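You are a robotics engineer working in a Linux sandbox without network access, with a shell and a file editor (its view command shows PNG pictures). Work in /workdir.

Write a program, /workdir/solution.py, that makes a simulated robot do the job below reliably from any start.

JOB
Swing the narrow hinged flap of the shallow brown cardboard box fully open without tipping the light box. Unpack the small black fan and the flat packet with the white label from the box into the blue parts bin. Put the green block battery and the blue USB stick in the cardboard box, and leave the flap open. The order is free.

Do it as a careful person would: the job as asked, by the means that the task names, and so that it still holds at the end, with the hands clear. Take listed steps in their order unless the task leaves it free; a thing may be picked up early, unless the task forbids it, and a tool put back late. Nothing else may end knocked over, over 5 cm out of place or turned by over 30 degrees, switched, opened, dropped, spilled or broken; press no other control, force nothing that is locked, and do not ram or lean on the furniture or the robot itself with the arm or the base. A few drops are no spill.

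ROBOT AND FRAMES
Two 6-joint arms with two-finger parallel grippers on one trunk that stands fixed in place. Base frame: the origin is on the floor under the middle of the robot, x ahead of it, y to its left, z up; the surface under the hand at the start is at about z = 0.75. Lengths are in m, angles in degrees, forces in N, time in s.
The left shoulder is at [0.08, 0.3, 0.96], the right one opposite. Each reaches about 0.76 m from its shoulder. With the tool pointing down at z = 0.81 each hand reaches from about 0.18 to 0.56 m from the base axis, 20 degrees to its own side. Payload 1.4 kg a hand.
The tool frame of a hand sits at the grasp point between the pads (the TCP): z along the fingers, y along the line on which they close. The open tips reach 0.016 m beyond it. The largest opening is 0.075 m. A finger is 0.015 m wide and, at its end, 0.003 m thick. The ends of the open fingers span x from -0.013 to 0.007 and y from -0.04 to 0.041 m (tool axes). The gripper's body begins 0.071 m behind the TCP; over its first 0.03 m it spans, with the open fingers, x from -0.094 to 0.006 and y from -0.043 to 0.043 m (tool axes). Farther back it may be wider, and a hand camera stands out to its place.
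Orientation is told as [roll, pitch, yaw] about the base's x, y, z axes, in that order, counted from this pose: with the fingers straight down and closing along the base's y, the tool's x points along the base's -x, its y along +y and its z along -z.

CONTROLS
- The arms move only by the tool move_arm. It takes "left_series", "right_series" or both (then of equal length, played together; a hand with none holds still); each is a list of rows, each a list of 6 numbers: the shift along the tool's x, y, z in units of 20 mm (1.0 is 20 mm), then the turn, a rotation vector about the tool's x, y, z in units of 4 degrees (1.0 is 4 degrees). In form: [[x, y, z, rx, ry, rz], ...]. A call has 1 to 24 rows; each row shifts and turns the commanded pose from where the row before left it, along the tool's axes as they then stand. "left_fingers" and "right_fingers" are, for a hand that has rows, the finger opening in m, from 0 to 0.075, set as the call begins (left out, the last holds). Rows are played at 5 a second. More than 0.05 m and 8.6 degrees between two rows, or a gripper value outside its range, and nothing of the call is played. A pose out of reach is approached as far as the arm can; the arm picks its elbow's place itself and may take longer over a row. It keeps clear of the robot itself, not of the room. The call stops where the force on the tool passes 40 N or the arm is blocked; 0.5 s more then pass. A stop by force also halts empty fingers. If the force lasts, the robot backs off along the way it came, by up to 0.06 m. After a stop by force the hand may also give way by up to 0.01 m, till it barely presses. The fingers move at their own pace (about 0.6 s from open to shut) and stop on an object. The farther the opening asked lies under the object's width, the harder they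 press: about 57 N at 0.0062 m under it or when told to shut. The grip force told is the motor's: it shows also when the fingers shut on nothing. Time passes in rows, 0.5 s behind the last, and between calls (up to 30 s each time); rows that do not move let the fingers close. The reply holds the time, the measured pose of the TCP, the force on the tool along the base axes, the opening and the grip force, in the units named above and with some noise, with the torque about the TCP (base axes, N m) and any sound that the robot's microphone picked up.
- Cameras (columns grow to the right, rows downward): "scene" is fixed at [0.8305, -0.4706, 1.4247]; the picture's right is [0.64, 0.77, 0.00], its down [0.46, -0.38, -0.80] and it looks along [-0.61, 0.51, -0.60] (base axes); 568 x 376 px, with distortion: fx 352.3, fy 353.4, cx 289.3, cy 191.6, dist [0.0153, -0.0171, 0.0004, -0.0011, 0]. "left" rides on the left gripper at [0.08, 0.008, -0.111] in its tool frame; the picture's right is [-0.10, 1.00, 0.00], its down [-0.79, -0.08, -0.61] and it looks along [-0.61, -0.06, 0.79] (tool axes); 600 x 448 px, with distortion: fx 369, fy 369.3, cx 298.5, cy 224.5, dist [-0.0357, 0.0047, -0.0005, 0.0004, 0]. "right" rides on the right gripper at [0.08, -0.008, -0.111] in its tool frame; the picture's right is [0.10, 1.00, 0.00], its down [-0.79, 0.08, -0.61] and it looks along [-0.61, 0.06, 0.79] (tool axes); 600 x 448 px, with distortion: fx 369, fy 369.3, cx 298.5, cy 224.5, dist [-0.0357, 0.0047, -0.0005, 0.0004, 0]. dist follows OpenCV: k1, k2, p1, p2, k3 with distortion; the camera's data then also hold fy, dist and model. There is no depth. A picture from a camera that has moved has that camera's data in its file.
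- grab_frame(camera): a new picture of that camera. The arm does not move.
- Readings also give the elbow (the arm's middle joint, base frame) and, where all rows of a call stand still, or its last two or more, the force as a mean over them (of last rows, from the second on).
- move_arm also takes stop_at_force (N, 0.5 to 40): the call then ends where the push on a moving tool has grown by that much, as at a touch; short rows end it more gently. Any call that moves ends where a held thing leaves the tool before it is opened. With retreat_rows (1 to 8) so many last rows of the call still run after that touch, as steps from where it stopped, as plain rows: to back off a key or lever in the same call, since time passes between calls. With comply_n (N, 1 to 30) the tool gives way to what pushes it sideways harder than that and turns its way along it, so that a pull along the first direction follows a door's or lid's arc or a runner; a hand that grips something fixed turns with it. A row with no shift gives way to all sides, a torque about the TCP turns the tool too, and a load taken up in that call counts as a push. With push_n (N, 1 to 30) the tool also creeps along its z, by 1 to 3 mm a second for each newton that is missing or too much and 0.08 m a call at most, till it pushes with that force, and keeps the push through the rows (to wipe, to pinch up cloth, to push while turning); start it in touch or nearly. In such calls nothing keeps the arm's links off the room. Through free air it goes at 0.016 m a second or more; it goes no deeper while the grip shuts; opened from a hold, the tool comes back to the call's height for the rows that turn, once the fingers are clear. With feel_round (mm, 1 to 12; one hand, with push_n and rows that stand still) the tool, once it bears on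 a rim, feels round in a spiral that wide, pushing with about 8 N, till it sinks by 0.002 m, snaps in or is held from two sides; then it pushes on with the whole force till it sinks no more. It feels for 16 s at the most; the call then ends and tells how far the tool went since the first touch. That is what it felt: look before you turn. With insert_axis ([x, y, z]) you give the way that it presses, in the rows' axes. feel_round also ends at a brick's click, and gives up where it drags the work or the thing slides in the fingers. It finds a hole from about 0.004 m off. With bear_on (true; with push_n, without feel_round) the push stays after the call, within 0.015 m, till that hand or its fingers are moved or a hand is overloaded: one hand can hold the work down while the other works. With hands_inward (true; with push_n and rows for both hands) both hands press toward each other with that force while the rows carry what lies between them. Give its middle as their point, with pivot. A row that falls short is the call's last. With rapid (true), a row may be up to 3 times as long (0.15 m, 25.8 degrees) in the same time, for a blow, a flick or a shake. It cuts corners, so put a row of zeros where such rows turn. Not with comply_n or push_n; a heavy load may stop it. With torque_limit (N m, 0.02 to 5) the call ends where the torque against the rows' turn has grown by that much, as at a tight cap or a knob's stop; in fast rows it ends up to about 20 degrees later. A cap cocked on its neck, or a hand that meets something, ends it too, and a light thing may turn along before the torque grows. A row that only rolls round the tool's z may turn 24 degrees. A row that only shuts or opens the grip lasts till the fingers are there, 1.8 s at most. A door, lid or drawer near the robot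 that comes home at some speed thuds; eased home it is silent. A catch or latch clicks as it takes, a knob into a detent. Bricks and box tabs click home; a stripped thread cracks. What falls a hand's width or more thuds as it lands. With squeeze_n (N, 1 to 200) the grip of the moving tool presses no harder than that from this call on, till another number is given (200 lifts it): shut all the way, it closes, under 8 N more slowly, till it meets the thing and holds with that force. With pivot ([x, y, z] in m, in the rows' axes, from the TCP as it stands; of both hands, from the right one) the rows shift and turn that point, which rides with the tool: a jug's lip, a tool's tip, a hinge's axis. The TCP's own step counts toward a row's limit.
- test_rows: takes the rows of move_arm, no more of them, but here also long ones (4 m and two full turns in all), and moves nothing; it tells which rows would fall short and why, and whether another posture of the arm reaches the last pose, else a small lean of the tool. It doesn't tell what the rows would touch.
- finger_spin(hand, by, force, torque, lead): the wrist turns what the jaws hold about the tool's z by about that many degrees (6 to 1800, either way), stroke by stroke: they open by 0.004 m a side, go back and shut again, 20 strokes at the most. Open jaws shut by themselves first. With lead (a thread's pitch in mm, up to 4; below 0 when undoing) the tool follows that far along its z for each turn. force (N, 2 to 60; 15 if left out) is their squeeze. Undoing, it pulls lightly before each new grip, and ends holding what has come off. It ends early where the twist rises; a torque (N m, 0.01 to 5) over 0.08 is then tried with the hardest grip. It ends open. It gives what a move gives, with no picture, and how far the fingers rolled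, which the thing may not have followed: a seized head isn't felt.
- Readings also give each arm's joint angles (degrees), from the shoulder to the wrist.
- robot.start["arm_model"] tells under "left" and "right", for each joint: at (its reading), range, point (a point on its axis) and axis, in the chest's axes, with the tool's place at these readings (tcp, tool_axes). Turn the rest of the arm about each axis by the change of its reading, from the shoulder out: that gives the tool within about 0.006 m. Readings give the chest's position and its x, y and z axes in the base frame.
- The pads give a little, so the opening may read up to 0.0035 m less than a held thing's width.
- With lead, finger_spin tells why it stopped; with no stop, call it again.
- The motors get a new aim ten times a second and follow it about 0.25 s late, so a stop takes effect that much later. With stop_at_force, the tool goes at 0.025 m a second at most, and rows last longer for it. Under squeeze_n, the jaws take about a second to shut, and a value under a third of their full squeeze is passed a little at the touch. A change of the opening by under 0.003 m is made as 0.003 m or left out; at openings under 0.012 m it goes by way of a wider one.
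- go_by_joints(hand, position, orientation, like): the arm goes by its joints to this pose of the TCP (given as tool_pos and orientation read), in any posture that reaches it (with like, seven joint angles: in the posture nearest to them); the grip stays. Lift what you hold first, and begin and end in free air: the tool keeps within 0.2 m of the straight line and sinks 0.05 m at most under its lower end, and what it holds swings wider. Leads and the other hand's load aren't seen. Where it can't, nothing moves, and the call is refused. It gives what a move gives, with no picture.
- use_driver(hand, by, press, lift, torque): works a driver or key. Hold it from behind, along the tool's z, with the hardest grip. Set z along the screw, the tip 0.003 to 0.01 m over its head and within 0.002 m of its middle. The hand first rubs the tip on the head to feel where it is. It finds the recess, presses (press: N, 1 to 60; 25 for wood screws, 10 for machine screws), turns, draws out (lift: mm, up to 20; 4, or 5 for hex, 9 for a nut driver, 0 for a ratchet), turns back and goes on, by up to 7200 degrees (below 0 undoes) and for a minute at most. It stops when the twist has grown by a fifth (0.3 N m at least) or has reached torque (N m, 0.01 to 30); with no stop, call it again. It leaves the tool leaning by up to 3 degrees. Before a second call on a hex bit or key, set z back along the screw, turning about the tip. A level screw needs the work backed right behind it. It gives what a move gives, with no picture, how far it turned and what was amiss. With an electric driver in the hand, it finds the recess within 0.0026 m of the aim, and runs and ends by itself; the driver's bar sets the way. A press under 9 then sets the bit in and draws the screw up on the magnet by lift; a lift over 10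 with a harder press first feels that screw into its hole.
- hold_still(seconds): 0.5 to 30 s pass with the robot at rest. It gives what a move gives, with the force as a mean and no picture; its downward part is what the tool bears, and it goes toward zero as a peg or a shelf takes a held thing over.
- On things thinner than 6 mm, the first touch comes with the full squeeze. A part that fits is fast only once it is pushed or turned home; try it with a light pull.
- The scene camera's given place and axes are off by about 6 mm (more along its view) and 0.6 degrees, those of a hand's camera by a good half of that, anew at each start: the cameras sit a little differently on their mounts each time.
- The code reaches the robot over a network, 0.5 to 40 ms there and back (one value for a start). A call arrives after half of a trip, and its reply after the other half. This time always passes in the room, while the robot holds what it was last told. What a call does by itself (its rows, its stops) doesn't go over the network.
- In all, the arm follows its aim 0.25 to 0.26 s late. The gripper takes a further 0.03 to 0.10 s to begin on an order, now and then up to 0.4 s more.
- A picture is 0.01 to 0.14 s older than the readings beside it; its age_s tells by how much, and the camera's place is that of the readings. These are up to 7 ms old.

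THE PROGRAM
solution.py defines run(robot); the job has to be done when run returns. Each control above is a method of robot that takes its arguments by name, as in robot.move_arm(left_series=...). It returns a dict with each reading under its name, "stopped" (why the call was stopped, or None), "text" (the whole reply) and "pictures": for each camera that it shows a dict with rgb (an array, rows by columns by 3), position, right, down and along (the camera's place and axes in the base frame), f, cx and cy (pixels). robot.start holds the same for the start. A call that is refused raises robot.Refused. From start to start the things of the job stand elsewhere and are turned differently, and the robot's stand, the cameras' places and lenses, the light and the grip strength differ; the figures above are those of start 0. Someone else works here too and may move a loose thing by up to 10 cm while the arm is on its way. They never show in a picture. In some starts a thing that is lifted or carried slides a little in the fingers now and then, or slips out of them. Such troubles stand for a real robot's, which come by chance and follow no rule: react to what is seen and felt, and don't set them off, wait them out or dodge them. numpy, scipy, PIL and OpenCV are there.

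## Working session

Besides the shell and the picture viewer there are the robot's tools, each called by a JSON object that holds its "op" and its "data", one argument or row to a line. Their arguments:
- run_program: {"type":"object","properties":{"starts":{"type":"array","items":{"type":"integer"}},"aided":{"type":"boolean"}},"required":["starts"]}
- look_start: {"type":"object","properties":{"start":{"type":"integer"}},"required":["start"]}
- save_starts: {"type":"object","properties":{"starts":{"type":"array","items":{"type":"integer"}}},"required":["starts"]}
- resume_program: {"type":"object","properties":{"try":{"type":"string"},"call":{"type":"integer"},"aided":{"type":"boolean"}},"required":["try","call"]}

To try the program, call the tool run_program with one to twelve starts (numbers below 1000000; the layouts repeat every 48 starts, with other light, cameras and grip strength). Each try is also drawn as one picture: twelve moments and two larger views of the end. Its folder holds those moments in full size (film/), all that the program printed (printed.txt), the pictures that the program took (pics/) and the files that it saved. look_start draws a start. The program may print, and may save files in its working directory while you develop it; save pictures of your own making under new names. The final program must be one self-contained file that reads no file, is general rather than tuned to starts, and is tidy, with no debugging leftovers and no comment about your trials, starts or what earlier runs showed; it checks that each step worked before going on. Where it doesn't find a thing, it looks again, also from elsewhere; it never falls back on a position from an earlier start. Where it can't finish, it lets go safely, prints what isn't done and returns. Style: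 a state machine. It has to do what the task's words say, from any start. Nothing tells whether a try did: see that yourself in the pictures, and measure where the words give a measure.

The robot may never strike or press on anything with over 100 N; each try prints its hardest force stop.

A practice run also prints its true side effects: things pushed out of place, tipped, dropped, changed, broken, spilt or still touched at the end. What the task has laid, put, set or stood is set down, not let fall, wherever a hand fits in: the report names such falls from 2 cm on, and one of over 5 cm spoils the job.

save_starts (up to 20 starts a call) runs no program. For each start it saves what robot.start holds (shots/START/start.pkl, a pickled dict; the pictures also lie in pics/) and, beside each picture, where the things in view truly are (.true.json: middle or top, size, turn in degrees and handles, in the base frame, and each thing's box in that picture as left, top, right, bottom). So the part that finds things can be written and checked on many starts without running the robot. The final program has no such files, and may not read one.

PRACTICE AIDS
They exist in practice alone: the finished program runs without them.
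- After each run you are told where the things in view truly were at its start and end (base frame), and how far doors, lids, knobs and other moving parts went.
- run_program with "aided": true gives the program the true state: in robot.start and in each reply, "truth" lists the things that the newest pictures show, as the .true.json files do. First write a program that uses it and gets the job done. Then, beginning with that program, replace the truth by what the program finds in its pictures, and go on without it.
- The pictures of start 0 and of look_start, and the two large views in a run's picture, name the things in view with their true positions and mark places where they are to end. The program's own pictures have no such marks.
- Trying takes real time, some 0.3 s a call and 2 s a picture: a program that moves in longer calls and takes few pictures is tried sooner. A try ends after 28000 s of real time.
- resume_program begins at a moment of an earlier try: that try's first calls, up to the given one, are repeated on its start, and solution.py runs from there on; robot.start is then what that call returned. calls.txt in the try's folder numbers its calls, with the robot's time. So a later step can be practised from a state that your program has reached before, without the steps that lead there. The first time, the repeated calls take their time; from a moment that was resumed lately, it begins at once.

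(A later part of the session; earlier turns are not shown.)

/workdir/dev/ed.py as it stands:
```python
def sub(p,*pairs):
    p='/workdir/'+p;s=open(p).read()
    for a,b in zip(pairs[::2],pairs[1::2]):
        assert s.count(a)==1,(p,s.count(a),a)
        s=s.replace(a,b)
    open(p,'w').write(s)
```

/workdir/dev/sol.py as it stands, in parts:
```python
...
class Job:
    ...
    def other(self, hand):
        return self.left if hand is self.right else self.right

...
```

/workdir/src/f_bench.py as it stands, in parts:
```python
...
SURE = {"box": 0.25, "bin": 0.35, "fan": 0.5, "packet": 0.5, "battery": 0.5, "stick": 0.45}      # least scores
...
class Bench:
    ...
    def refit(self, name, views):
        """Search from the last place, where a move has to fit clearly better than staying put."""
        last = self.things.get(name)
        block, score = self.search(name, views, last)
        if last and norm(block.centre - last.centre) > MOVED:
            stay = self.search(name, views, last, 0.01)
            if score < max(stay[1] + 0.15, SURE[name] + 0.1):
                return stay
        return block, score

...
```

```bash
cd /workdir && cat src/e_hands.py src/d_finding.py
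```

```text
# ---------------------------------------------------------------- the hands

ROBOT = [Block(np.array([0.05, 0.0, 0.825]), np.eye(3), np.array([0.22, 0.86, 0.05])),      # the shoulder beam
         Block(np.array([0.06, 0.3, 0.92]), np.eye(3), np.array([0.1, 0.1, 0.16])),
         Block(np.array([0.06, -0.3, 0.92]), np.eye(3), np.array([0.1, 0.1, 0.16]))]
LAG = rad(np.array([0.2, 0.62, 0.35, 0.2, 0.28, 0.28]))     # friction holds a moving joint this far back


def gripper_spheres(opening):
    """Points on the gripper in the tool frame, each with a radius."""
    rise, across, outer, side = combinations(np.linspace(0, 1, 8), [0, 0.33, 0.67, 1], [0, 1], [-1, 1]).T
    fingers = np.c_[0.006 - across * (0.012 + 0.088 * rise), side * (opening / 2 + outer * (0.003 + 0.022 * rise)),
                    TIP - 0.07 * rise, 0 * rise][(outer == 1) | (across % 1 == 0)]
    plate = combinations([-0.084, -0.044, -0.004], [-0.036, 0, 0.036], [-0.078], [0.012])
    camera = combinations([0.075, 0.095], [-0.018, 0, 0.018], [-0.11, -0.13], [0.006])
    body = [[-0.044, 0, -0.11, 0.032], [-0.044, 0, -0.14, 0.032], [-0.08, 0, -0.105, 0.022],
            [0.01, 0, -0.12, 0.012], [0.04, 0, -0.12, 0.012]]
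    return np.vstack([fingers, plate, camera, body])


def surface_points(block):
    return block.world(combinations(*[np.linspace(-0.5, 0.5, 4)] * 2, [-0.5, 0.5]) * block.size)


class Hand(Arm):
    """One arm with its gripper. All angles are as the motors read them."""

    def __init__(self, robot, name):
        super().__init__(name, robot.start["arm_model"][name], np.array(robot.start["chest position"]))
        self.robot = robot
        self.way = np.zeros(6)          # the sense in which each joint moved last
        self.held = None                # the held item's block, in the tool frame
        self.heading = rad(30 if name == "left" else 0)         # the way it points while it waits
        position, axes = self.read(robot.start)
        self.aim = self.now             # where the motors have been told to bring it
        view = View(robot.start["pictures"][name], name)
        self.mount = self.told_mount = axes.T @ (view.position - position), axes.T @ view.axes

    def read(self, reply):
        position = np.array(reply[f"{self.name}_tool_pos"])
        axes = Rotation.from_euler("xyz", reply[f"{self.name}_orientation"], degrees=True).as_matrix() @ DOWN
        self.now = self.solve(position, axes)
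        self.width = reply[f"{self.name}_grip_width"]
        return position, axes

    @property
    def shut(self):
        """Whether the fingers have met, with nothing between them."""
        return self.width < 0.002

    def picture(self):
        view = View(self.robot.grab_frame(camera=self.name)["pictures"][self.name], self.name, opening=self.width)
        axes = view.axes @ self.told_mount[1].T
        view.angles = self.solve(view.position - axes @ self.told_mount[0], axes)
        view.position, view.axes = self.camera(view.angles)
        view.hide_gripper(*self.pose(view.angles), self.held)
        return view

    def play(self, path, **options):
        """Send one call through these angles, leading each joint by its lag; tells why it ended early, if so."""
        commands = [self.aim + LAG * self.way]
        for before, angles in zip([self.aim, *path], path):
            self.way = np.where(np.abs(angles - before) > rad(0.04), np.sign(angles - before), self.way)
            commands.append(angles + LAG * self.way)
        positions, axes, _ = self.chain(np.array(commands))
        back = axes[:-1].transpose(0, 2, 1)
        rows = np.c_[apply(back, np.diff(positions, axis=0)) / 0.02, rotvec(back @ axes[1:]) / rad(4)]
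        reply = self.robot.move_arm(**{f"{self.name}_series": rows.tolist()}, **options)
        self.read(reply)
        stopped = reply["stopped"] or next((key for key in reply if "out of reach" in key), None)
        self.aim = self.now if stopped else path[-1]
        self.way *= not reply["stopped"]
        return stopped

    def anchor(self, share=0.55):
        """In free air: let the next move make up for the last one's miss, of which about half is lasting sag."""
        self.aim = self.aim + share * (self.now - self.aim)

    def follow(self, path, step=0.04, **options):
        """Move along angles, easing in and out, with rows of at most this length (one, or one a waypoint)."""
        path = np.vstack([self.aim, path])
        at = np.linspace(0, len(path) - 1, 6 * len(path) - 5)
        path = np.array([np.interp(at, np.arange(len(path)), joint) for joint in path.T]).T
        positions, axes, _ = self.chain(path)
        step = np.repeat(step, 6) if np.ndim(step) else step
        turned = np.maximum(norm(rotvec(axes[:-1].transpose(0, 2, 1) @ axes[1:])), np.abs(np.diff(path.T)).max(0) / 2)
        effort = np.r_[0, np.cumsum(np.maximum(norm(np.diff(positions, axis=0)) / step,
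                                               turned / np.minimum(rad(7), 8 * step)) + 1e-9)]
        calls = int(effort[-1] // 20) + 1
        rows = np.arange(max(6, int(effort[-1] / calls) + 5))
        speeds = np.minimum(np.minimum((rows + 1) / 2, (rows[::-1] + 0.5) / 5), 1)      # a sudden halt overshoots
        for call in range(calls):
            marks = effort[-1] * (call + np.cumsum(speeds) / speeds.sum()) / calls
            stopped = self.play(np.array([np.interp(marks, effort, joint) for joint in path.T]).T, **options)
            if stopped:
                return stopped
        return None

    def miss(self, angles):
        return norm(self.pose(angles)[0] - self.pose(self.now)[0])

    def above(self, angles):
        return self.pose(self.now)[0][2] - self.pose(angles)[0][2]

    def fingers(self, opening, **options):
        self.play([self.aim] * 2, **{f"{self.name}_fingers": float(opening)}, **options)

    def spheres(self, angles, opening, held=None):
        """Middles and radii of spheres that stand for the arm, for each row of angles."""
        position, axes, joints = self.chain(angles + self.zero)
        tool = gripper_spheres(opening)
        if held is not None:
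            tool = np.vstack([tool, np.pad(surface_points(held), [(0, 0), (0, 1)])])
        elbow, pitch, wrist = joints[:, 1], joints[:, 2], joints[:, 3]
        link = (wrist - pitch) / self.lengths[3]
        motor = wrist + 0.04 * np.cross(np.cross(UP, wrist - self.base) / norm((wrist - self.base)[:, None, :2]), -link)
        arm = np.stack([motor, wrist, (wrist + pitch) / 2, *np.linspace(pitch, elbow, 6)], 1)
        middles = np.concatenate([position[:, None] + tool[:, :3] @ axes.transpose(0, 2, 1), arm], 1)
        return middles + self.shift, np.r_[tool[:, 3], [0.04] * arm.shape[1]]

    def gaps(self, angles, blocks, opening, held=None, floor=-np.inf):
        """For each row of angles, the least distance from the blocks, the robot's body and a level floor."""
        middles, radii = self.spheres(angles, opening, held)
        gap = middles[..., 2] - floor
        for block in blocks + ROBOT:
            if (block.distance(middles[:, ::8]) < 0.16).any():
                gap = np.minimum(gap, block.distance(middles))
        if any((block.distance(middles[:, ::8]) < 0.06).any() for block in ROBOT):
            as_read = self.spheres(angles - self.zero, opening)[0] - self.shift       # the robot guards by these
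            own = np.min([block.distance(as_read[:, :100]) for block in ROBOT], 0)
            gap[:, :100] = np.minimum(gap[:, :100], own - 0.003)
        return np.minimum((gap - radii).min(-1), 0.06)

    def rest(self):
        """The angles at which the hand waits, clear of the other."""
        axes = spin(self.heading)
        return self.angles(self.base + axes @ [0.25, 0, 0], axes @ DOWN)

    def blocks(self, angles, margin=0.025):
        """The arm at these angles, as an obstacle to the other."""
        position, axes, joints = self.chain(angles + self.zero)
        blocks = [Block(position + axes @ [0, 0, -0.09], axes, np.array([0.21, 0.13, 0.22]))]
        for start, end in zip(joints, joints[1:]):
            along, across = (end - start) / norm(end - start), spin(angles[0])[:, 1]
            blocks.append(Block((start + end) / 2, np.c_[along, across, np.cross(along, across)],
                                np.array([norm(end - start) + 0.08, 0.09, 0.12])))
        return [block.grown(margin) for block in blocks]

    def leaning(self, positions, axes):
        """Angles for these poses, each leaned away from the shoulder as little as its reach needs."""
        across = np.cross(positions - self.base, UP)
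        leans = turn((across / norm(across)[..., None])[..., None, :] * rad(np.arange(0, 41, 4))[:, None])
        options = self.angles(positions[..., None, :], leans @ axes[..., None, :, :])
        first = (self.slack(options) > rad(3)).argmax(-1)
        return np.take_along_axis(options, first[..., None, None], -2)[..., 0, :]


# ---------------------------------------------------------------- finding things

BOX_SIZE = (0.21, 0.155, 0.03)          # x runs along the hinge, y from the hinge to the opposite wall
BIN_SIZE = (0.235, 0.148, 0.125)
FLOOR = 0.004                           # thickness of either one's bottom
HINGE = np.array([0.0, -0.079, 0.014])  # in the box's frame
FLAP_SHUT, FLAP_OPEN = rad(13), rad(203)
FLAP_ENDS = np.array([[-0.095, 0.032], [0.105, 0.052]])     # place along the hinge, and width there
HUB = 0.0118                            # radius of the fan's label
BENCH = np.array([[0.1, -0.65], [0.75, 0.6]])               # where things are searched for

# What each item looks like: its colour, and its body's size in each way that it can rest.
ITEMS = {"fan": ("dark", [(0.06, 0.06, 0.025), (0.06, 0.025, 0.06)]),
         "packet": ("white", [(0.055, 0.045, 0.012)]),
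         "battery": ("green", [(0.026, 0.018, 0.045), (0.045, 0.026, 0.018), (0.045, 0.018, 0.026)]),
         "stick": ("blue", [(0.044, 0.018, 0.009), (0.044, 0.009, 0.018)])}


def ramp(value, middle, width):
    return np.clip(0.5 + (value - middle) / width, 0, 1)


def colour_map(view, colour):
    """How surely each pixel has this colour, judged against the bench's own."""
    if not view.maps:
        red, green, blue = cv2.split(view.log - view.bench)
        light, bluish, greenish = (red + green + blue) / 3, blue - red, green - (red + blue) / 2
        view.maps = {
            "blue": ramp(bluish, 0.74, 0.16),
            "green": ramp(greenish, 0.11, 0.08) * ramp(bluish, 0.75, -0.1) * ramp(light, -1.7, 0.2),
            "dark": ramp(light, -0.8, -0.3) * ramp(bluish, 0.85, -0.2) * ramp(bluish, 0.0, 0.2),
            "white": ramp(light, -0.2, 0.2) * ramp(bluish, 0.24, 0.16) * ramp(bluish, 0.8, -0.1),
            "wood": (ramp(bluish, 0.17, -0.1) * ramp(bluish, -0.55, 0.1) * ramp(np.abs(greenish), 0.09, -0.04)
                     * ramp(light, -1.2, 0.2))}
    return view.maps[colour]


def blobs(view, colour, length):
    """The colour's patches, filled in, less those too long for a thing of this length."""
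    if (colour, length) not in view.maps:
        scale = view.lens[0, 0] / (view.position[2] - TABLE)
        found = colour_map(view, colour) * view.usable
        found = cv2.morphologyEx(found, cv2.MORPH_CLOSE, disc(max(1, round(0.0015 * scale))))
        if colour == "dark":                        # dark things run into shadows and cables
            gaps, _ = ndimage.label(found < 0.5)
            found[(np.bincount(gaps.ravel()) < (0.035 * scale) ** 2)[gaps] & (gaps > 0)] = 1
        else:
            solid = np.zeros(view.shape, np.uint8)
            for outline in cv2.findContours(np.uint8(found > 0.4), cv2.RETR_EXTERNAL, cv2.CHAIN_APPROX_SIMPLE)[0]:
                spread = cv2.minAreaRect(view.ground(outline[:, 0], TABLE + 0.03)[:, :2].astype(np.float32))[1]
                if length > 0.1 or max(spread) < length + 0.045:
                    cv2.fillConvexPoly(solid, cv2.convexHull(outline), 1)
            found = np.maximum(found * cv2.dilate(solid, disc(1)), cv2.erode(solid, disc(1)))
        view.maps[colour, length] = found
    return view.maps[colour, length]


def visible(view, grid, height, screens):
    """Where the view shows this level plane, given upright blocks that stand in the way."""
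    seen = grid.warp(view, view.usable.astype(np.uint8), height)
    seen[(grid.points(height) - view.position) @ view.axes[:, 2] < 0.02] = 0
    for block in screens:
        corners = block.corners()
        if corners[:, 2].max() > height:
            rise = np.clip(corners[:, 2:], height, view.position[2] - 0.02) - view.position[2]
            shadow = grid.pixel(view.position + (corners - view.position) * (height - view.position[2]) / rise)
            cv2.fillConvexPoly(seen, cv2.convexHull(np.round(shadow).astype(np.int32)), 0)
    return seen > 0


def merged(views, maps, known):
    """One map from those of several views, the near ones counting most; zero where nothing is seen."""
    weights = np.array([(view.position[2] - TABLE) ** -2 for view in views], np.float32)[:, None, None]
    return (weights * np.multiply(maps, known)).sum(0) / np.maximum((weights * known).sum(0), weights.min())


def footprint(views, grid, colour, length, heights, screens):
    """1 where both the foot and the top of an upright thing would fall on its colour; -1 on bare ground."""
    maps, known = [], []
    for view in views:
        thing = blobs(view, colour, length)
        bare = sum(colour_map(view, other) for other in ("wood", "blue", "white") if other != colour)
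        seen = np.array([visible(view, grid, height, screens) for height in heights])
        thing, bare = (seen * [grid.warp(view, image, height) for height in heights]
                       for image in (thing, np.minimum(bare, 1 - thing)))
        maps.append(thing.min(0) - bare.max(0))
        known.append(seen.all(0) | (maps[-1] < -0.5))
    return merged(views, maps, known)


def best_match(grid, layers, reach, yaws, near, within):
    """The score, place and yaw at which patterns fit their maps best; if asked, within reach of a place.

    A layer is a function that gives the map on a grid, and one that gives the pattern at level points.
    """
    half = np.ceil(reach / grid.step) * grid.step
    points = Grid([-half, -half], [half - 1e-9, half - 1e-9], grid.step).points(0.0)
    maps = [evidence(grid).astype(np.float32) for evidence, _ in layers]
    away = 0.0 if near is None else norm(grid.points(0.0)[..., :2] - near[:2])
    far = np.float32(0.04 * np.tanh(away / 0.02) + (away > within))
    best = -np.inf, None, None
    for yaw in yaws:
        kernels = np.array([pattern(points @ spin(yaw), grid.step) for _, pattern in layers], np.float32)
        scores = sum(cv2.filter2D(image, -1, kernel, borderType=cv2.BORDER_CONSTANT)
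                     for image, kernel in zip(maps, kernels / np.abs(kernels).sum()))
        _, score, _, pixel = cv2.minMaxLoc(scores - far)
        if score > best[0]:
            best = score, grid.world(pixel, TABLE)[:2], yaw
    return best


def search(layers, reach, steps, turns, near, within):
    """Match coarsely over the bench, or about a place, and then finely."""
    area = BENCH if near is None else near[:2] + np.array([[-1], [1]]) * (reach + within)
    spacing = min(rad(12), 3 * steps[0] / reach)
    _, place, yaw = best_match(Grid(*area, steps[0]), layers, reach, np.arange(*turns, spacing), near, within)
    grid = Grid(place - reach - 3 * steps[0], place + reach + 3 * steps[0], steps[1])
    return best_match(grid, layers, reach, yaw + np.linspace(-1.2, 1.2, 13) * spacing, near, within)


def patch(points, size, step):
    """One inside a rectangle about the origin, zero outside it."""
    return ramp(np.abs(points[..., :2]), np.array(size[:2]) / 2, -step).prod(-1)


def hub_layer(views, height, screens):
    """The round white label amid the fan's dark blades."""
    def evidence(grid):
        maps = [grid.warp(view, colour_map(view, "white") - colour_map(view, "dark"), height) for view in views]
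        return merged(views, maps, [visible(view, grid, height, screens) for view in views])

    def pattern(points, step):
        label, blades = (ramp(norm(points), radius, -step) for radius in (HUB, 1.5 * HUB))
        return label / label.sum() - (blades - label) / (blades - label).sum()

    return evidence, pattern


def find_upright(views, colour, size, foot, screens, near=None, within=0.12, hub=False):
    """The best place for an upright cuboid of this colour, and a score of up to 1."""
    ring, reach = 0.005 + 0.04 * size[0], norm(np.array(size[:2])) / 2 + 0.015
    heights = [foot + size[2]] if colour == "white" else [foot, foot + size[2]]     # only the label is white

    def pattern(points, step):
        body = patch(points, size, step)
        around = patch(points, np.add(size, 2 * ring), step) - body
        return body / body.sum() - around / around.sum()

    layers = [(lambda grid: footprint(views, grid, colour, max(size), heights, screens), pattern)]
    if hub:
        layers.append(hub_layer(views, heights[-1], screens))
    steps = (0.005, 0.001) if size[0] > 0.1 else (0.002, 0.0005)
    score, place, yaw = search(layers, reach, steps, (0, np.pi), near, within)
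    return Block.upright(place, yaw, size, foot), score


def relief(views, grid, height):
    """From -1 to 1: how much brighter than its surroundings each spot of cardboard or wood is."""
    maps, known = [], []
    for view in views:
        wood = (grid.warp(view, colour_map(view, "wood"), height) > 0.5) & visible(view, grid, height, [])
        light = grid.warp(view, view.log.mean(2), height)
        around, weight = (cv2.GaussianBlur(image, (0, 0), 0.005 / grid.step)
                          for image in (light * wood, wood.astype(np.float32)))
        maps.append(np.tanh((light - around / np.maximum(weight, 0.01)) / 0.06))
        known.append(wood)
    return merged(views, maps, known)


def edge(points, start, end, step):
    """A pattern that is bright to the right of a line, and dark to its left."""
    run = np.subtract(end, start)
    along = (points[..., :2] - np.add(start, end) / 2) @ run / norm(run)
    across = (points[..., :2] - start) @ [run[1], -run[0]] / norm(run)
    width = 0.0015 + step / 2
    return (np.abs(along) < norm(run) / 2) * across / width * np.exp(-(across / width) ** 2 / 2)


def flap_edge(angle):
    """The ends of the flap's free edge in the box's frame."""
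    return HINGE + np.c_[FLAP_ENDS[:, 0], np.outer(FLAP_ENDS[:, 1], [np.cos(angle), np.sin(angle)])]


def edge_layer(views, height, corners):
    return (lambda grid: relief(views, grid, height),
            lambda points, step: sum(edge(points, start, end, step) for start, end in zip(corners, corners[1:])))


def find_box(views, near=None, within=0.12, yaw=None):
    """The box, by the bright rim around its shaded inside, and a score of up to 1.

    The shut flap's edge tells its sides apart; given a rough yaw, the flap is left out.
    """
    rim = [(0.1005, -0.03), (0.1005, 0.0745), (-0.1005, 0.0745), (-0.1005, -0.06)]
    layers = [edge_layer(views, TABLE + BOX_SIZE[2], rim)]
    if yaw is None:
        ends = flap_edge(FLAP_SHUT)
        layers.append(edge_layer(views, TABLE + BOX_SIZE[2] / 2 + ends[:, 2].mean(), ends[:, :2]))
    turns = (0, 2 * np.pi) if yaw is None else (yaw - rad(40), yaw + rad(40))
    score, place, yaw = search(layers, 0.135, (0.002, 0.001), turns, near, within)
    return Block.upright(place, yaw, BOX_SIZE), score


def flap_fits(view, box, angles):
    """For each angle of the flap, how much of its free edge shows as a step in the picture's brightness."""
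    ends = box.world([flap_edge(angle) for angle in angles])
    line = view.project(np.linspace(ends[:, 0], ends[:, 1], 44, axis=1)[:, 3:-3])
    across = (line[:, -1] - line[:, 0])[:, ::-1] * [1, -1]
    across = (across / norm(across)[:, None])[:, None]
    light = view.log.mean(2)
    seen = lookup(view.usable, line) > 0.5
    fits = []
    for shift in (-2, -1, 0, 1, 2):
        far, near, near_too, far_too = (lookup(light, line + (shift + side) * across) for side in (-4.5, -1.5, 1.5, 4.5))
        step = near_too - near - (near - far + far_too - near_too) / 2       # soft shadows don't count
        fits.append(np.abs((np.tanh(step / 0.05) * seen).sum(1)) / np.maximum(seen.sum(1), 20) - 0.03 * abs(shift))
    return np.max(fits, 0)


def flap_angle(views, box, trust):
    """The flap's angle that the views agree on. Lying open, its edge is faint, so that angle gets some trust."""
    angles = np.arange(FLAP_SHUT, FLAP_OPEN + 0.01, rad(5))
    fits = []
    for view in views:
        _, across, above = box.local(view.position) - HINGE
        edge_on = np.abs(angles - np.arctan2(above, across)) < rad(22)      # the edge then merges with the rim
        fits.append(np.where(edge_on, 0.7, flap_fits(view, box, angles)))
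    return angles[np.argmax(np.min(fits, 0) + trust * (angles > FLAP_OPEN - rad(12)))]
```

```bash
cd /workdir && export OMP_NUM_THREADS=1 && python - <<'E'
import sys; sys.path.insert(0,'dev')
from ed import sub
sub('src/f_bench.py', '''            if score < max(stay[1] + 0.15, SURE[name] + 0.1):
                return stay''', '''            lead = 0.03 if name == "bin" else 0.15      # so large a patch fits nearly as well a little aside
            if score < max(stay[1] + lead, SURE[name] + 0.1):
                return stay''')
E
cat dev/mk.sh dev/build.sh; cat dev/debug.py; cat src/a_geometry.py src/b_view.py src/c_calibration.py
```

```text
#!/bin/bash
cd /workdir; dev/build.sh
if [ "$1" = final ]; then cp dev/sol.py solution.py; else cat dev/sol.py dev/debug.py $1 > solution.py; fi
python -m py_compile solution.py && wc -l solution.py
#!/bin/bash
cd /workdir; cat src/[a-y]_*.py > dev/sol.py


# ================================================================ development only
import pickle as _pk, time as _tm, os as _os
_log=open('log.txt','w',buffering=1);_views=[];_moves=[];_J=[None];_truth={}
_N=dict(fan='spare case fan',packet='screw packet',battery='block battery',stick='usb stick',box='open mailer box',bin='blue parts bin')
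_clock=[0.0,0]
_t0=_tm.time()
def _p(*a): print('%4.0f/%.0f #%d'%(_clock[0],_tm.time()-_t0,_clock[1]),*a,file=_log)
def _f(v,n=0): return '['+' '.join(('%.'+str(n)+'f')%x for x in np.ravel(v))+']'
class _Robot:
    def __init__(s,r): s.r=r;s.start=r.start;s.Refused=r.Refused;s.note(r.start)
    def note(s,o):
        _clock[0]=o.get('clock',_clock[0]);s.last=o
        for t in o.get('truth') or []:
            if 'centre' in t: _truth[t['name']]=t
    def __getattr__(s,k):
        def f(**kw):
            if _clock[0]>1000 or _clock[1]>700: raise SystemExit('cut off')
            _clock[1]+=1;o=getattr(s.r,k)(**kw);s.note(o)
            if k=='move_arm':
                _moves.append((kw,{x:o[x] for x in o if x not in('pictures','text','truth')}))
                odd={x:o[x] for x in o if 'sound' in x or 'reach' in x or 'heard' in x}
                if o['stopped'] or odd: _p('   !!',o['stopped'],odd)
            return o
        return f
_play=Hand.play
def _play2(s,path,*a,**o):
    r=_play(s,path,*a,**o);p,R=s.pose(s.now);d=p-s.pose(path[-1])[0];l=s.robot.last
    _p('    play',s.name[0],len(path),_f(p*1000),'miss',_f(d*1000,1),'w%.1f'%(s.width*1000),'F',_f(l[s.name+'_contact_force']),{k:round(v,3) for k,v in o.items()} or '');return r
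Hand.play=_play2
_toned=Job.toned
def _toned2(s,v):
    _toned(s,v);v.n=len(_views);_views.append(v);_p('    view',v.n,v.camera)
    if s.surveyed:
        for k in range(len(_views)): _views[k]=_pack(_views[k])
    return v
def _pack(v):
    if isinstance(v,dict): return v
    return dict({k:getattr(v,k) for k in 'camera angles opening lens shape position axes told bench n'.split()},png=cv2.imencode('.png',v.rgb)[1],usable=np.packbits(v.usable))
Job.toned=_toned2
_search=Bench.search
def _search2(s,name,views,last,*a):
    b,sc=_search(s,name,views,last,*a);t=_truth.get(_N[name]);e=''
    if t: e='err '+_f((b.centre-t['centre'])*1000)
    _p('  stay' if a else '  see',name,[v.n for v in views][:3],'%.2f'%sc,_f(b.centre*1000),'yaw %.0f'%np.degrees(b.yaw),_f(b.size*1000),e,'moved '+_f((b.centre-last.centre)[:2]*1000) if last else '');return b,sc
Bench.search=_search2
_ff=flap_fits
def flap_fits(v,b,A):
    f=_ff(v,b,A);r=b.local(v.position)-HINGE;_p('  fits dir%4.0f'%np.degrees(np.arctan2(r[2],r[1])),''.join(' 123456789#'[int(np.clip(x,0,1)*10)] for x in f));return f
def _wrap(name):
    f=getattr(Job,name)
    def g(s,*a,**k):
        _J[0]=s;_p(name.upper(),s.task,*[x for x in a if isinstance(x,str)]);t=_tm.process_time()
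        try: r=f(s,*a,**k)
        except Trouble as e: _p('TROUBLE',e);raise
        if name=='plan' and r:
            g_=s.grasp;p,R=g_.hand.pose(g_.path[0]);_p('  plan',g_.hand.name,'->',s.goal,'cost %.1f lean %.0f roll %.0f open %.0f'%(g_.cost,np.degrees(np.arccos(-R[2,2])),np.degrees(g_.path[0][5]),g_.opening*1000),'cpu %.1f'%(_tm.process_time()-t))
        if name=='check_flap': _p('  flap %.0f'%np.degrees(s.bench.flap))
        if name=='carry': _p('  release cost %.1f'%s.release.cost,_f(s.release.item.centre*1000))
        if name=='calibrate':
            for h in(s.left,s.right): _p('  cal',h.name,_f(np.degrees(h.zero),1),_f(h.shift*1000,1),'mount',_f((h.mount[0]-h.told_mount[0])*1000,1))
            _p('  box',_f(s.bench.things['box'].centre*1000),'%.1f'%np.degrees(s.bench.things['box'].yaw),'cpu %.1f'%(_tm.process_time()-t))
        return r
    setattr(Job,name,g)
for _n in 'survey calibrate open_flap shift_box drag check_flap let_go plan approach pick carry place recover inspect leave find'.split(): _wrap(_n)
def _save():
    j=_J[0];keep='camera angles opening lens shape position axes told bench n'.split()
    _pk.dump(dict(views=[_pack(v) for v in _views],
        things={k:vars(b) for k,b in j.bench.things.items()},bare=j.bench.bare,hands={h.name:(h.zero,h.shift,h.mount) for h in(j.left,j.right)},scene=j.scene_pose,moves=_moves,start={x:v for x,v in j.robot.start.items() if x not in('pictures','text')}),open('dbg.pkl','wb'))
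def run(robot):
    try: Job(_Robot(robot)).run()
    finally:
        _save();import resource;_p('peak MB',resource.getrusage(0).ru_maxrss//1024,'cpu %.0f'%_tm.process_time())
import copy
import itertools
from dataclasses import dataclass, replace

import cv2
import numpy as np
from scipy import ndimage, optimize, sparse
from scipy.sparse.csgraph import connected_components
from scipy.spatial.transform import Rotation

TABLE = 0.75                    # height of the bench top
OPEN = 0.075                    # largest finger opening
TIP = 0.016                     # the fingertips reach this far beyond the TCP
UP = np.array([0.0, 0.0, 1.0])
DOWN = np.diag([-1.0, 1.0, -1.0])       # tool axes at roll = pitch = yaw = 0
rad = np.radians


class Trouble(Exception):
    """A step did not work out; the state machine decides what follows."""


# ---------------------------------------------------------------- geometry

def turn(vector):
    """Rotation matrices of one or many rotation vectors."""
    vector = np.asarray(vector, float)
    return Rotation.from_rotvec(vector.reshape(-1, 3)).as_matrix().reshape(vector.shape + (3,))


def spin(yaw):
    """Rotation matrices about the vertical."""
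    return turn(np.multiply.outer(yaw, UP))


def rotvec(matrix):
    return Rotation.from_matrix(matrix).as_rotvec()


def apply(matrix, vector):
    """Matrix times vector, over any leading axes."""
    return (matrix @ np.asarray(vector, float)[..., None])[..., 0]


def norm(vector):
    return np.linalg.norm(vector, axis=-1)


def combinations(*axes):
    """All combinations of the values, one in a row."""
    return np.stack(np.meshgrid(*axes, indexing="ij"), -1).reshape(-1, len(axes)).astype(float)


CUBE = combinations([-0.5, 0.5], [-0.5, 0.5], [-0.5, 0.5])


@dataclass
class Block:
    """A cuboid: its middle, its axes (as columns) and its edge lengths."""
    centre: np.ndarray
    axes: np.ndarray
    size: np.ndarray

    @classmethod
    def upright(cls, xy, yaw, size, foot=TABLE):
        return cls(np.array([xy[0], xy[1], foot + size[2] / 2]), spin(yaw), np.array(size, float))

    @property
    def yaw(self):
        return np.arctan2(self.axes[1, 0], self.axes[0, 0])

    @property
    def foot(self):
        return self.centre[2] - self.size[2] / 2

    def world(self, local):
        return np.asarray(local, float) @ self.axes.T + self.centre

    def local(self, world):
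        return (np.asarray(world, float) - self.centre) @ self.axes

    def corners(self):
        return self.world(CUBE * self.size)

    def part(self, centre, size, axes=np.eye(3)):
        """A block given in this block's own frame."""
        return Block(self.world(centre), self.axes @ axes, np.array(size, float))

    def grown(self, by):
        return replace(self, size=self.size + 2 * np.asarray(by))

    def distance(self, points):
        """Distance of points from the surface, negative inside."""
        beyond = np.abs(self.local(points)) - self.size / 2
        return norm(np.maximum(beyond, 0)) + np.minimum(beyond.max(-1), 0)

    def covers(self, points, margin=0.0):
        """Whether points lie over the block's footprint."""
        return (np.abs(self.local(points)[..., :2]) <= self.size[:2] / 2 + margin).all(-1)


class Arm:
    """Kinematics of one arm, with the corrections that calibration finds.

    Angles: heading, shoulder, elbow, wrist pitch, wrist side, roll.
    """

    def __init__(self, name, model, chest):
        self.name = name
        real = [0, 1, 3, 4, 5, 6]
        point = np.array(model["point"])[real] + chest
        axis = np.array(model["axis"])[real]
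        wrist = point[5] + axis[5] * ((point[4] - point[5]) @ axis[5])
        upper, fore = point[2] - point[1], point[3] - point[2]
        self.base = np.array([point[0, 0], point[0, 1], point[1, 2]])
        self.lengths = [norm(point[1] - self.base), norm(upper), norm(fore), norm(wrist - point[3])]
        self.wrist = np.array(model["tool_axes"]) @ (wrist - model["tcp"] - chest)
        bend = rad(model["at"][3]) - np.arccos(upper @ fore / norm(upper) / norm(fore))
        side = np.sign(axis[0, 2])
        span = rad(np.array(model["range"])[real]) - np.array([0, 0, bend, -bend, np.pi / 2, 0])[:, None]
        self.low, self.high = np.sort(span * np.array([side, 1, 1, 1, -side, side])[:, None]).T.copy()
        self.low[2] = rad(12)           # stay off the stretched elbow
        self.zero = np.zeros(6)         # true angles less the read ones
        self.shift = np.zeros(3)        # true place of the shoulder less the nominal one
        self.mount = None               # camera position and axes in the tool frame

    def chain(self, angles):
        """TCP, tool axes and the joints' places (shoulder, elbow, two of the wrist), uncorrected."""
        heading, shoulder, elbow, pitch, side, roll = np.moveaxis(angles, -1, 0)[..., None]
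        ahead = np.concatenate([np.cos(heading), np.sin(heading), 0 * heading], -1)
        joints, place = [], self.base
        slopes = [np.pi / 2, shoulder, shoulder + elbow, shoulder + elbow + pitch]
        for length, slope in zip(self.lengths, slopes):
            link = np.sin(slope) * ahead + np.cos(slope) * UP
            place = place + length * link
            joints.append(place)
        z = np.cos(side) * link + np.sin(side) * np.cross(UP, ahead)
        x = np.cos(slopes[3]) * ahead - np.sin(slopes[3]) * UP
        x = np.cos(roll) * x + np.sin(roll) * np.cross(z, x)
        axes = np.stack([x, np.cross(z, x), z], -1)
        return place - axes @ self.wrist, axes, np.stack(joints, -2)

    def solve(self, position, axes):
        """Inverse of chain; NaN where the pose is too far."""
        offset, upper, fore, hand = self.lengths
        wrist = position + axes @ self.wrist - self.base
        heading = np.arctan2(wrist[..., 1], wrist[..., 0])
        ahead = np.stack([np.cos(heading), np.sin(heading), 0 * heading], -1)
        x, z = np.broadcast_arrays(axes[..., 0], axes[..., 2], ahead)[:2]
        slope = np.arctan2((z * ahead).sum(-1), z[..., 2]) % (2 * np.pi)
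        side = np.arcsin(np.clip((z * np.cross(UP, ahead)).sum(-1), -1, 1))
        out = norm(wrist[..., :2]) - offset - hand * np.sin(slope)
        rise = wrist[..., 2] - hand * np.cos(slope)
        cosine = (out ** 2 + rise ** 2 - upper ** 2 - fore ** 2) / (2 * upper * fore)
        elbow = np.arccos(np.where(np.abs(cosine) <= 1, cosine, np.nan))
        shoulder = np.arctan2(out, rise) - np.arctan2(fore * np.sin(elbow), upper + fore * np.cos(elbow))
        level = np.cos(slope)[..., None] * ahead - np.sin(slope)[..., None] * UP
        roll = np.arctan2((x * np.cross(z, level)).sum(-1), (x * level).sum(-1))
        return np.stack([heading, shoulder, elbow, slope - shoulder - elbow, side, roll], -1)

    def pose(self, angles):
        """True TCP and tool axes at these read angles."""
        position, axes, _ = self.chain(angles + self.zero)
        return position + self.shift, axes

    def angles(self, position, axes):
        """Read angles at which the tool truly has this pose."""
        return self.solve(position - self.shift, axes) - self.zero

    def slack(self, angles):
        """How far the joints stay from their ends; negative when out of reach."""
        return np.nan_to_num(np.minimum(angles - self.low, self.high - angles).min(-1), nan=-1.0)

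    def camera(self, angles):
        position, axes = self.pose(angles)
        return position + axes @ self.mount[0], axes @ self.mount[1]


def finger_outline(opening, side):
    """Corners of one finger in the tool frame."""
    corners = np.array([[0.006, 0.0, TIP], [0.006, 0.003, TIP], [-0.006, 0.0, TIP], [-0.006, 0.003, TIP],
                        [0.006, 0.0, -0.066], [0.006, 0.025, -0.066], [0.006, 0.025, -0.052],
                        [-0.094, 0.0, -0.066], [-0.094, 0.025, -0.066], [-0.094, 0.0, -0.052]])
    return (corners + [0, opening / 2, 0]) * [1, side, 1]


# ---------------------------------------------------------------- pictures

class View:
    """An undistorted picture and the pose of its camera."""

    def __init__(self, picture, camera, angles=None, opening=OPEN):
        self.camera, self.angles, self.opening = camera, angles, opening
        self.lens = np.array([[picture["f"], 0, picture["cx"]],
                              [0, picture.get("fy", picture["f"]), picture["cy"]], [0, 0, 1]], float)
        raw = np.ascontiguousarray(picture["rgb"], np.uint8)
        self.shape = raw.shape[:2]
        maps = cv2.initUndistortRectifyMap(self.lens, np.array(picture.get("dist", np.zeros(5)), float), None,
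                                           self.lens, self.shape[::-1], cv2.CV_32FC1)
        self.rgb = cv2.remap(raw, *maps, cv2.INTER_CUBIC, borderMode=cv2.BORDER_REPLICATE)
        self.position = np.array(picture["position"], float)
        self.axes = turn(rotvec(np.array([picture[key] for key in ("right", "down", "along")]).T))
        self.told = self.position, self.axes
        self.usable = np.pad(np.ones(np.array(self.shape) - 6, bool), 3)
        self.log = np.log(cv2.GaussianBlur(self.rgb.astype(np.float32), (0, 0), 0.7) + 6)
        self.bench = None               # the bench's colour in this camera, as logarithms
        self.features, self.maps = None, {}

    def project(self, points):
        seen = (np.asarray(points, float) - self.position) @ self.axes @ self.lens.T
        return seen[..., :2] / np.maximum(seen[..., 2:], 1e-3)

    def ground(self, pixels, height):
        """Where the rays of these pixels meet a level plane."""
        pixels = np.asarray(pixels, float)
        rays = np.concatenate([pixels, np.ones_like(pixels[..., :1])], -1) @ (self.axes @ np.linalg.inv(self.lens)).T
        return self.position + rays * (height - self.position[2]) / np.minimum(rays[..., 2:], -1e-3)

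    def silhouette(self, points, margin=0):
        """The pixels that the convex hull of these points covers."""
        points = np.linspace(points[:, None], points, 20).reshape(-1, 3)
        points = points[(points - self.position) @ self.axes[:, 2] > 0.01]
        mask = np.zeros(self.shape, np.uint8)
        if len(points):
            hull = cv2.convexHull(np.round(self.project(points) * 4).astype(np.int32))
            cv2.fillConvexPoly(mask, hull, 1, cv2.LINE_8, 2)
            if margin:
                cv2.polylines(mask, [hull], True, 1, 2 * margin, cv2.LINE_8, 2)
        return mask > 0

    def without(self, block):
        """A copy of the view, in which what this block covers is left out."""
        view = copy.copy(self)
        view.usable, view.maps = self.usable & ~self.silhouette(block.corners()), {}
        return view

    def hide_gripper(self, position, axes, held):
        plate = Block(np.array([-0.044, 0, -0.077]), np.eye(3), np.array([0.1, self.opening + 0.05, 0.026]))
        parts = [finger_outline(self.opening, -1), finger_outline(self.opening, 1), plate.corners()]
        for part in parts + ([held.grown(0.004).corners()] if held else []):
            self.usable &= ~self.silhouette(position + part @ axes.T, 10)


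class Grid:
    """A level raster on which pictures are seen from straight above."""

    def __init__(self, low, high, step):
        self.low, self.step = np.array(low[:2], float), step
        self.size = tuple(int(n) for n in np.ceil((np.array(high[:2]) - self.low) / step) + 1)

    def warp(self, view, image, height):
        plane = np.array([[self.step, 0, self.low[0]], [0, self.step, self.low[1]], [0, 0, height]])
        plane[:, 2] -= view.position
        return cv2.warpPerspective(image, view.lens @ view.axes.T @ plane, self.size,
                                   flags=cv2.INTER_LINEAR | cv2.WARP_INVERSE_MAP)

    def world(self, pixels, height):
        xy = self.low + np.asarray(pixels, float) * self.step
        return np.concatenate([xy, np.full_like(xy[..., :1], height)], -1)

    def pixel(self, points):
        return (np.asarray(points)[..., :2] - self.low) / self.step

    def points(self, height):
        return self.world(np.stack(np.meshgrid(*map(np.arange, self.size)), -1), height)


def lookup(image, pixels, outside=0.0):
    """Interpolated values of an image at (column, row) places."""
    return ndimage.map_coordinates(image, [pixels[..., 1], pixels[..., 0]], order=1, cval=outside, output=np.float32)


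def disc(radius):
    return cv2.getStructuringElement(cv2.MORPH_ELLIPSE, (2 * radius + 1,) * 2)


def woody(view):
    """Pixels with the hue of wood or cardboard."""
    red, green, blue = cv2.split(np.log(cv2.GaussianBlur(view.rgb, (0, 0), 1.0) + np.float32(4)))
    return (red - blue > 0.25) & (red - blue < 1.2) & (red - green > 0.05) & (green - blue > 0.1) & (red > 4.4)


# ---------------------------------------------------------------- calibration
# The motors' readings miss the true joint angles by a constant amount. These amounts, the
# cameras' mounts and the scene camera's pose are found from points matched between pictures.

FINGERTIPS = np.array([[0.005, -0.039, TIP], [0.005, 0.039, TIP]])


def seat_camera(arm, views):
    """Correct the hand camera's place by where it sees the open fingertips."""
    place, axes = arm.mount
    lens = views[0].lens

    def expected(origin):
        seen = (FINGERTIPS - origin) @ axes @ lens.T
        return seen[:, :2] / seen[:, 2:]

    found, zoom, reach = [], 4, 24
    for pixel in expected(place):
        window = np.array([[zoom, 0, zoom * (reach - pixel[0])], [0, zoom, zoom * (reach - pixel[1])]])
        light = np.max([cv2.warpAffine(view.rgb[..., 0], window, (2 * zoom * reach,) * 2) for view in views], 0)
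        labels, _ = ndimage.label(light < (np.percentile(light, 3) + np.percentile(light, 70)) / 2)
        rows, columns = np.nonzero(labels == np.bincount(labels[-1], minlength=2)[1:].argmax() + 1)
        if not len(rows) or rows.min() < zoom:
            return False
        found.append(pixel + np.array([columns[rows < rows.min() + 2 * zoom].mean(), rows.min()]) / zoom - reach)
    fit = optimize.least_squares(lambda mm: np.r_[(expected(place + mm / 1000) - found).ravel(), mm / 3], np.zeros(3))
    if np.abs(fit.fun).max() > 4:
        return False
    arm.mount = place + fit.x / 1000, axes
    return True


def describe(view, middle):
    """SIFT points of the picture as seen from above: places, pixels, turns and descriptors."""
    height = TABLE + 0.01
    reach = 0.45 if view.angles is None else 1.5 * (view.position[2] - TABLE)
    middle = middle if view.angles is None else view.position + 0.4 * reach * view.axes[:, 2]
    shown = view.ground(combinations([0, view.shape[1]], [0, view.shape[0]]), height)
    low, high = np.clip([shown.min(0), shown.max(0)], middle - reach, middle + reach)
    grid = Grid(low, high, 0.0016 if view.angles is None else 0.0008)
    grey = grid.warp(view, cv2.cvtColor(view.rgb, cv2.COLOR_RGB2GRAY), height)
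    mask = cv2.erode(grid.warp(view, view.usable.astype(np.uint8), height), disc(4))
    sift = cv2.SIFT_create(1200, contrastThreshold=0.015, edgeThreshold=8, enable_precise_upscale=True)
    keys, marks = sift.detectAndCompute(grey, mask)
    if marks is None:
        keys, marks = [], np.zeros((0, 128), np.float32)
    places = grid.world(np.reshape([key.pt for key in keys], (-1, 2)), height)
    return places, view.project(places), np.array([key.angle for key in keys]), np.sqrt(marks / marks.sum(1)[:, None])


def match(first, second):
    """Index pairs of the points that two pictures share."""
    (place_a, _, angle_a, mark_a), (place_b, _, angle_b, mark_b) = first.features, second.features
    if min(len(place_a), len(place_b)) < 8:
        return np.zeros((2, 0), int)
    cost = 2 - 2 * mark_a @ mark_b.T
    for axis in range(2):
        cost[np.abs(place_a[:, None, axis] - place_b[:, axis]) > 0.08] = 4
    a, b = np.arange(len(place_a)), cost.argmin(1)
    best, runner_up = np.partition(cost, 1, axis=1)[:, :2].T
    good = (best < np.minimum(0.6 * runner_up, 0.25)) & (cost.argmin(0)[b] == a)
    good &= np.abs((angle_a - angle_b[b] + 180) % 360 - 180) < 25
    a, b = a[good], b[good]
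    if len(a) >= 8:
        _, agree = cv2.findHomography(place_a[a, :2], place_b[b, :2], cv2.RANSAC, 0.007)
        if agree is not None and agree.sum() >= 7:
            return np.array([a, b])[:, agree[:, 0] > 0]
    return np.zeros((2, 0), int)


def track(views):
    """Points shared between the pictures: their places, and the view, point and pixel of each sighting."""
    starts = np.cumsum([0] + [len(view.features[0]) for view in views])
    links = np.hstack([match(views[i], views[j]) + starts[[i, j], None]
                       for i, j in itertools.combinations(range(len(views)), 2)])
    graph = sparse.coo_matrix((np.ones(links.shape[1]), links), shape=(starts[-1],) * 2)
    labels = connected_components(graph, directed=False)[1]
    used = np.unique(links)
    _, first, point = np.unique(labels[used], return_index=True, return_inverse=True)
    places, pixels = (np.vstack([view.features[k] for view in views])[used] for k in (0, 1))
    return places[first], np.searchsorted(starts, used, "right") - 1, point, pixels


def bench_spots(views, avoid):
    """Spots of the bench top, each at the height at which its grain agrees best between the pictures."""
    places = np.array([view.position for view in views])
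    grid = Grid(places.min(0) - 0.16, places.max(0) + 0.2, 0.0012)
    spots = grid.points(TABLE)
    grains, masks = [], []
    for view in views:
        grey = np.log(view.rgb.sum(2, dtype=np.float32) + 10)
        grains.append(np.clip(cv2.GaussianBlur(grey, (0, 0), 1.2) - cv2.GaussianBlur(grey, (0, 0), 4), -0.012, 0.012))
        bare = cv2.erode((woody(view) & view.usable).astype(np.uint8), disc(12))
        near = norm(spots - view.position) < 1.7 * (view.position[2] - TABLE)
        masks.append((grid.warp(view, bare, TABLE) > 0) & near & ~avoid.covers(spots))
    count = np.sum(masks, 0, dtype=np.float32)
    cells = tuple(n // 60 for n in grid.size)

    def mean(image):
        return cv2.resize(image.astype(np.float32), cells, interpolation=cv2.INTER_AREA)

    heights = TABLE + np.arange(-0.021, 0.0211, 0.0015)
    agreement = []
    for height in heights:
        seen = np.array([grid.warp(view, grain, height) * mask for view, grain, mask in zip(views, grains, masks)])
        own = (seen ** 2).sum(0)
        agreement.append(mean(seen.sum(0) ** 2 - own) / (mean((count - 1) * own) + 1e-9))
    agreement = np.array(agreement)
    weight = mean(count * (count - 1))
    middle = mean(spots * (count * (count - 1))[..., None]) / (weight[..., None] + 1e-9)
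    found = []
    for row, column in zip(*np.nonzero(weight > 1.0)):
        curve = agreement[:, row, column]
        k = curve.argmax()
        if 0 < k < len(curve) - 1 and curve[k] > np.median(curve) + 0.1:
            before, peak, after = curve[k - 1:k + 2]
            between = (after - before) / (2 * (2 * peak - before - after) + 1e-9)
            found.append([*middle[row, column, :2], heights[k] + 0.0015 * between])
    return np.reshape(found, (-1, 3))


class Calibration:
    """Bundle adjustment of the arms' and the scene camera's errors."""

    ARM_SPREAD = np.r_[rad([1.5, 1, 1, 2, 2, 5]), [0.002] * 3, rad([0.35] * 3)]     # joints, shoulder, mount
    VIEW_SPREAD = np.r_[[0.0007] * 3, rad([0.12] * 3)]                              # play in the joints
    SCENE_SPREAD = np.r_[[0.01] * 3, rad([1.0] * 3)]

    def __init__(self, arms, views):
        self.arms = [arm for arm in arms if any(view.camera == arm.name for view in views)]
        self.views = views
        self.mounts = [arm.mount for arm in self.arms]
        self.spread = np.concatenate([self.ARM_SPREAD] * len(self.arms) + [
            self.SCENE_SPREAD if view.angles is None else self.VIEW_SPREAD for view in views])
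        self.errors = np.zeros(len(self.spread))        # in units of the spread

    def poses(self, errors):
        """Give the arms these errors, and return the cameras' poses."""
        values = errors * self.spread
        positions, axes = (np.array([view.told[k] for view in self.views]) for k in (0, 1))
        middle = FINGERTIPS.mean(0)
        for k, (arm, (place, view_axes)) in enumerate(zip(self.arms, self.mounts)):
            arm.zero, arm.shift, tilt = np.split(values[12 * k:12 * k + 12], [6, 9])
            arm.mount = middle + turn(tilt) @ (place - middle), turn(tilt) @ view_axes
            own = [i for i, view in enumerate(self.views) if view.camera == arm.name]
            positions[own], axes[own] = arm.camera(np.array([self.views[i].angles for i in own]))
        play = values[12 * len(self.arms):].reshape(-1, 6)
        return positions + play[:, :3], turn(play[:, 3:]) @ axes

    def slopes(self):
        """How the poses change with the errors."""
        positions, axes = self.poses(self.errors)
        slopes = np.diag(self.spread)[12 * len(self.arms):]
        for k in range(12 * len(self.arms)):
            moved, turned = self.poses(self.errors + 1e-3 * np.eye(len(self.errors))[k])
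            slopes[:, k] = np.c_[moved - positions, rotvec(turned @ axes.transpose(0, 2, 1))].ravel() / 1e-3
        return slopes

    def adjust(self, points, seen_by, point, pixels, on_bench, tolerances):
        """Robust Gauss-Newton steps; returns the points and each sighting's miss in pixels."""
        lenses = np.array([view.lens for view in self.views])[seen_by]
        rows = np.arange(2 * len(point)).reshape(-1, 2, 1)

        def blocks(values, index, count):
            width = values.shape[2]
            at = np.broadcast_arrays(rows, (width * index)[:, None, None] + np.arange(width))
            return sparse.csr_matrix((values.ravel(), (at[0].ravel(), at[1].ravel())), (rows.size, width * count))

        for tolerance in tolerances:
            slopes = self.slopes()
            positions, axes = self.poses(self.errors)
            rays = points[point] - positions[seen_by]
            optics = lenses @ axes[seen_by].transpose(0, 2, 1)
            seen = apply(optics, rays)
            image = seen[:, :2] / seen[:, 2:]
            miss = norm(image - pixels)
            weight = 1.5 / np.sqrt(1 + (miss / tolerance) ** 2)
            by_point = (optics[:, :2] - image[..., None] * optics[:, 2:]) * (weight / seen[:, 2])[:, None, None]
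            by_pose = blocks(np.dstack([-by_point, np.cross(by_point, rays[:, None])]), seen_by, len(self.views))
            residual = ((image - pixels) * weight[:, None]).ravel()
            lift = points[:, 2] - TABLE
            pull = np.where(on_bench, 1 / (0.001 ** 2 + (lift / tolerance) ** 2), 0.0)
            own = np.tile(np.eye(3) * 100.0, (len(points), 1, 1))
            own[:, 2, 2] += pull
            np.add.at(own, point, by_point.transpose(0, 2, 1) @ by_point)
            inverse = sparse.bsr_matrix((np.linalg.inv(own), np.arange(len(points)), np.arange(len(points) + 1)))
            by_point = blocks(by_point, point, len(points))
            coupling = by_pose.T @ by_point
            point_slope = by_point.T @ residual + np.outer(pull * lift, UP).ravel()
            normal = slopes.T @ (by_pose.T @ by_pose - coupling @ inverse @ coupling.T).toarray() @ slopes
            slope = slopes.T @ (by_pose.T @ residual - coupling @ (inverse @ point_slope)) + self.errors
            step = -np.linalg.solve(normal + np.eye(len(normal)), slope)
            self.errors = self.errors + step
            points = points - (inverse @ (point_slope + coupling.T @ (slopes @ step))).reshape(-1, 3)
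        for view, position, view_axes in zip(self.views, *self.poses(self.errors)):
            view.position, view.axes = position, view_axes
        return points, miss

    def run(self, box):
        """Calibrate, and tell whether enough points agree."""
        for view in self.views:
            view.features = view.features or describe(view, box.centre)
        points, seen_by, point, pixels = track(self.views)
        if len(points) < 30:
            return False
        tolerances = np.r_[np.geomspace(20, 0.8, 10), 0.8, 0.8]
        points, miss = self.adjust(points, seen_by, point, pixels, np.zeros(len(points), bool), tolerances)
        hands = [k for k, view in enumerate(self.views) if view.angles is not None]
        spots = bench_spots([self.views[k] for k in hands], box.grown(0.035))
        sightings = [(k, len(points) + n, self.views[k].project(spot)) for n, spot in enumerate(spots) for k in hands
                     if lookup(self.views[k].usable, self.views[k].project([spot]))[0] > 0.5]
        if len(spots) < 3:
            return False
        more = [np.concatenate([old, new]) for old, new in zip((seen_by, point, pixels), zip(*sightings))]
        on_bench = np.arange(len(points) + len(spots)) >= len(points)
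        points, miss = self.adjust(np.vstack([points, spots]), *more, on_bench, np.r_[np.geomspace(10, 0.8, 6), 0.8])
        agreeing = np.bincount(more[0][miss < 1.5], minlength=len(self.views))
        return all(sum(count >= 20 for count, view in zip(agreeing, self.views) if view.camera == arm.name) >= 4
                   for arm in self.arms)
```

```bash
cd /workdir && export OMP_NUM_THREADS=1 && python - <<'E'
import sys; sys.path.insert(0,'dev')
from ed import sub
sub('src/a_geometry.py', 'import copy\nimport itertools', '''"""Open the box's flap, move the fan and the packet to the bin, and put the battery and the stick in the box.

The hands first look over the bench, to learn where they and the things truly are. The right hand then
swings the flap open. Each item is carried by one hand or, where no hand reaches both ends of its way,
set down on free bench for the other. Every step is checked by sight or feel. Job is the state machine.

Lengths are in metres and angles in radians; places are in the base frame unless told otherwise.
"""
import copy
import itertools''')
E
dev/mk.sh && grep -c "x_fault\|_fault" solution.py; awk 'length>120' dev/sol.py | wc -l;  awk 'length>125' dev/sol.py | wc -l
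```

```text
1954 solution.py
0
6
0
```

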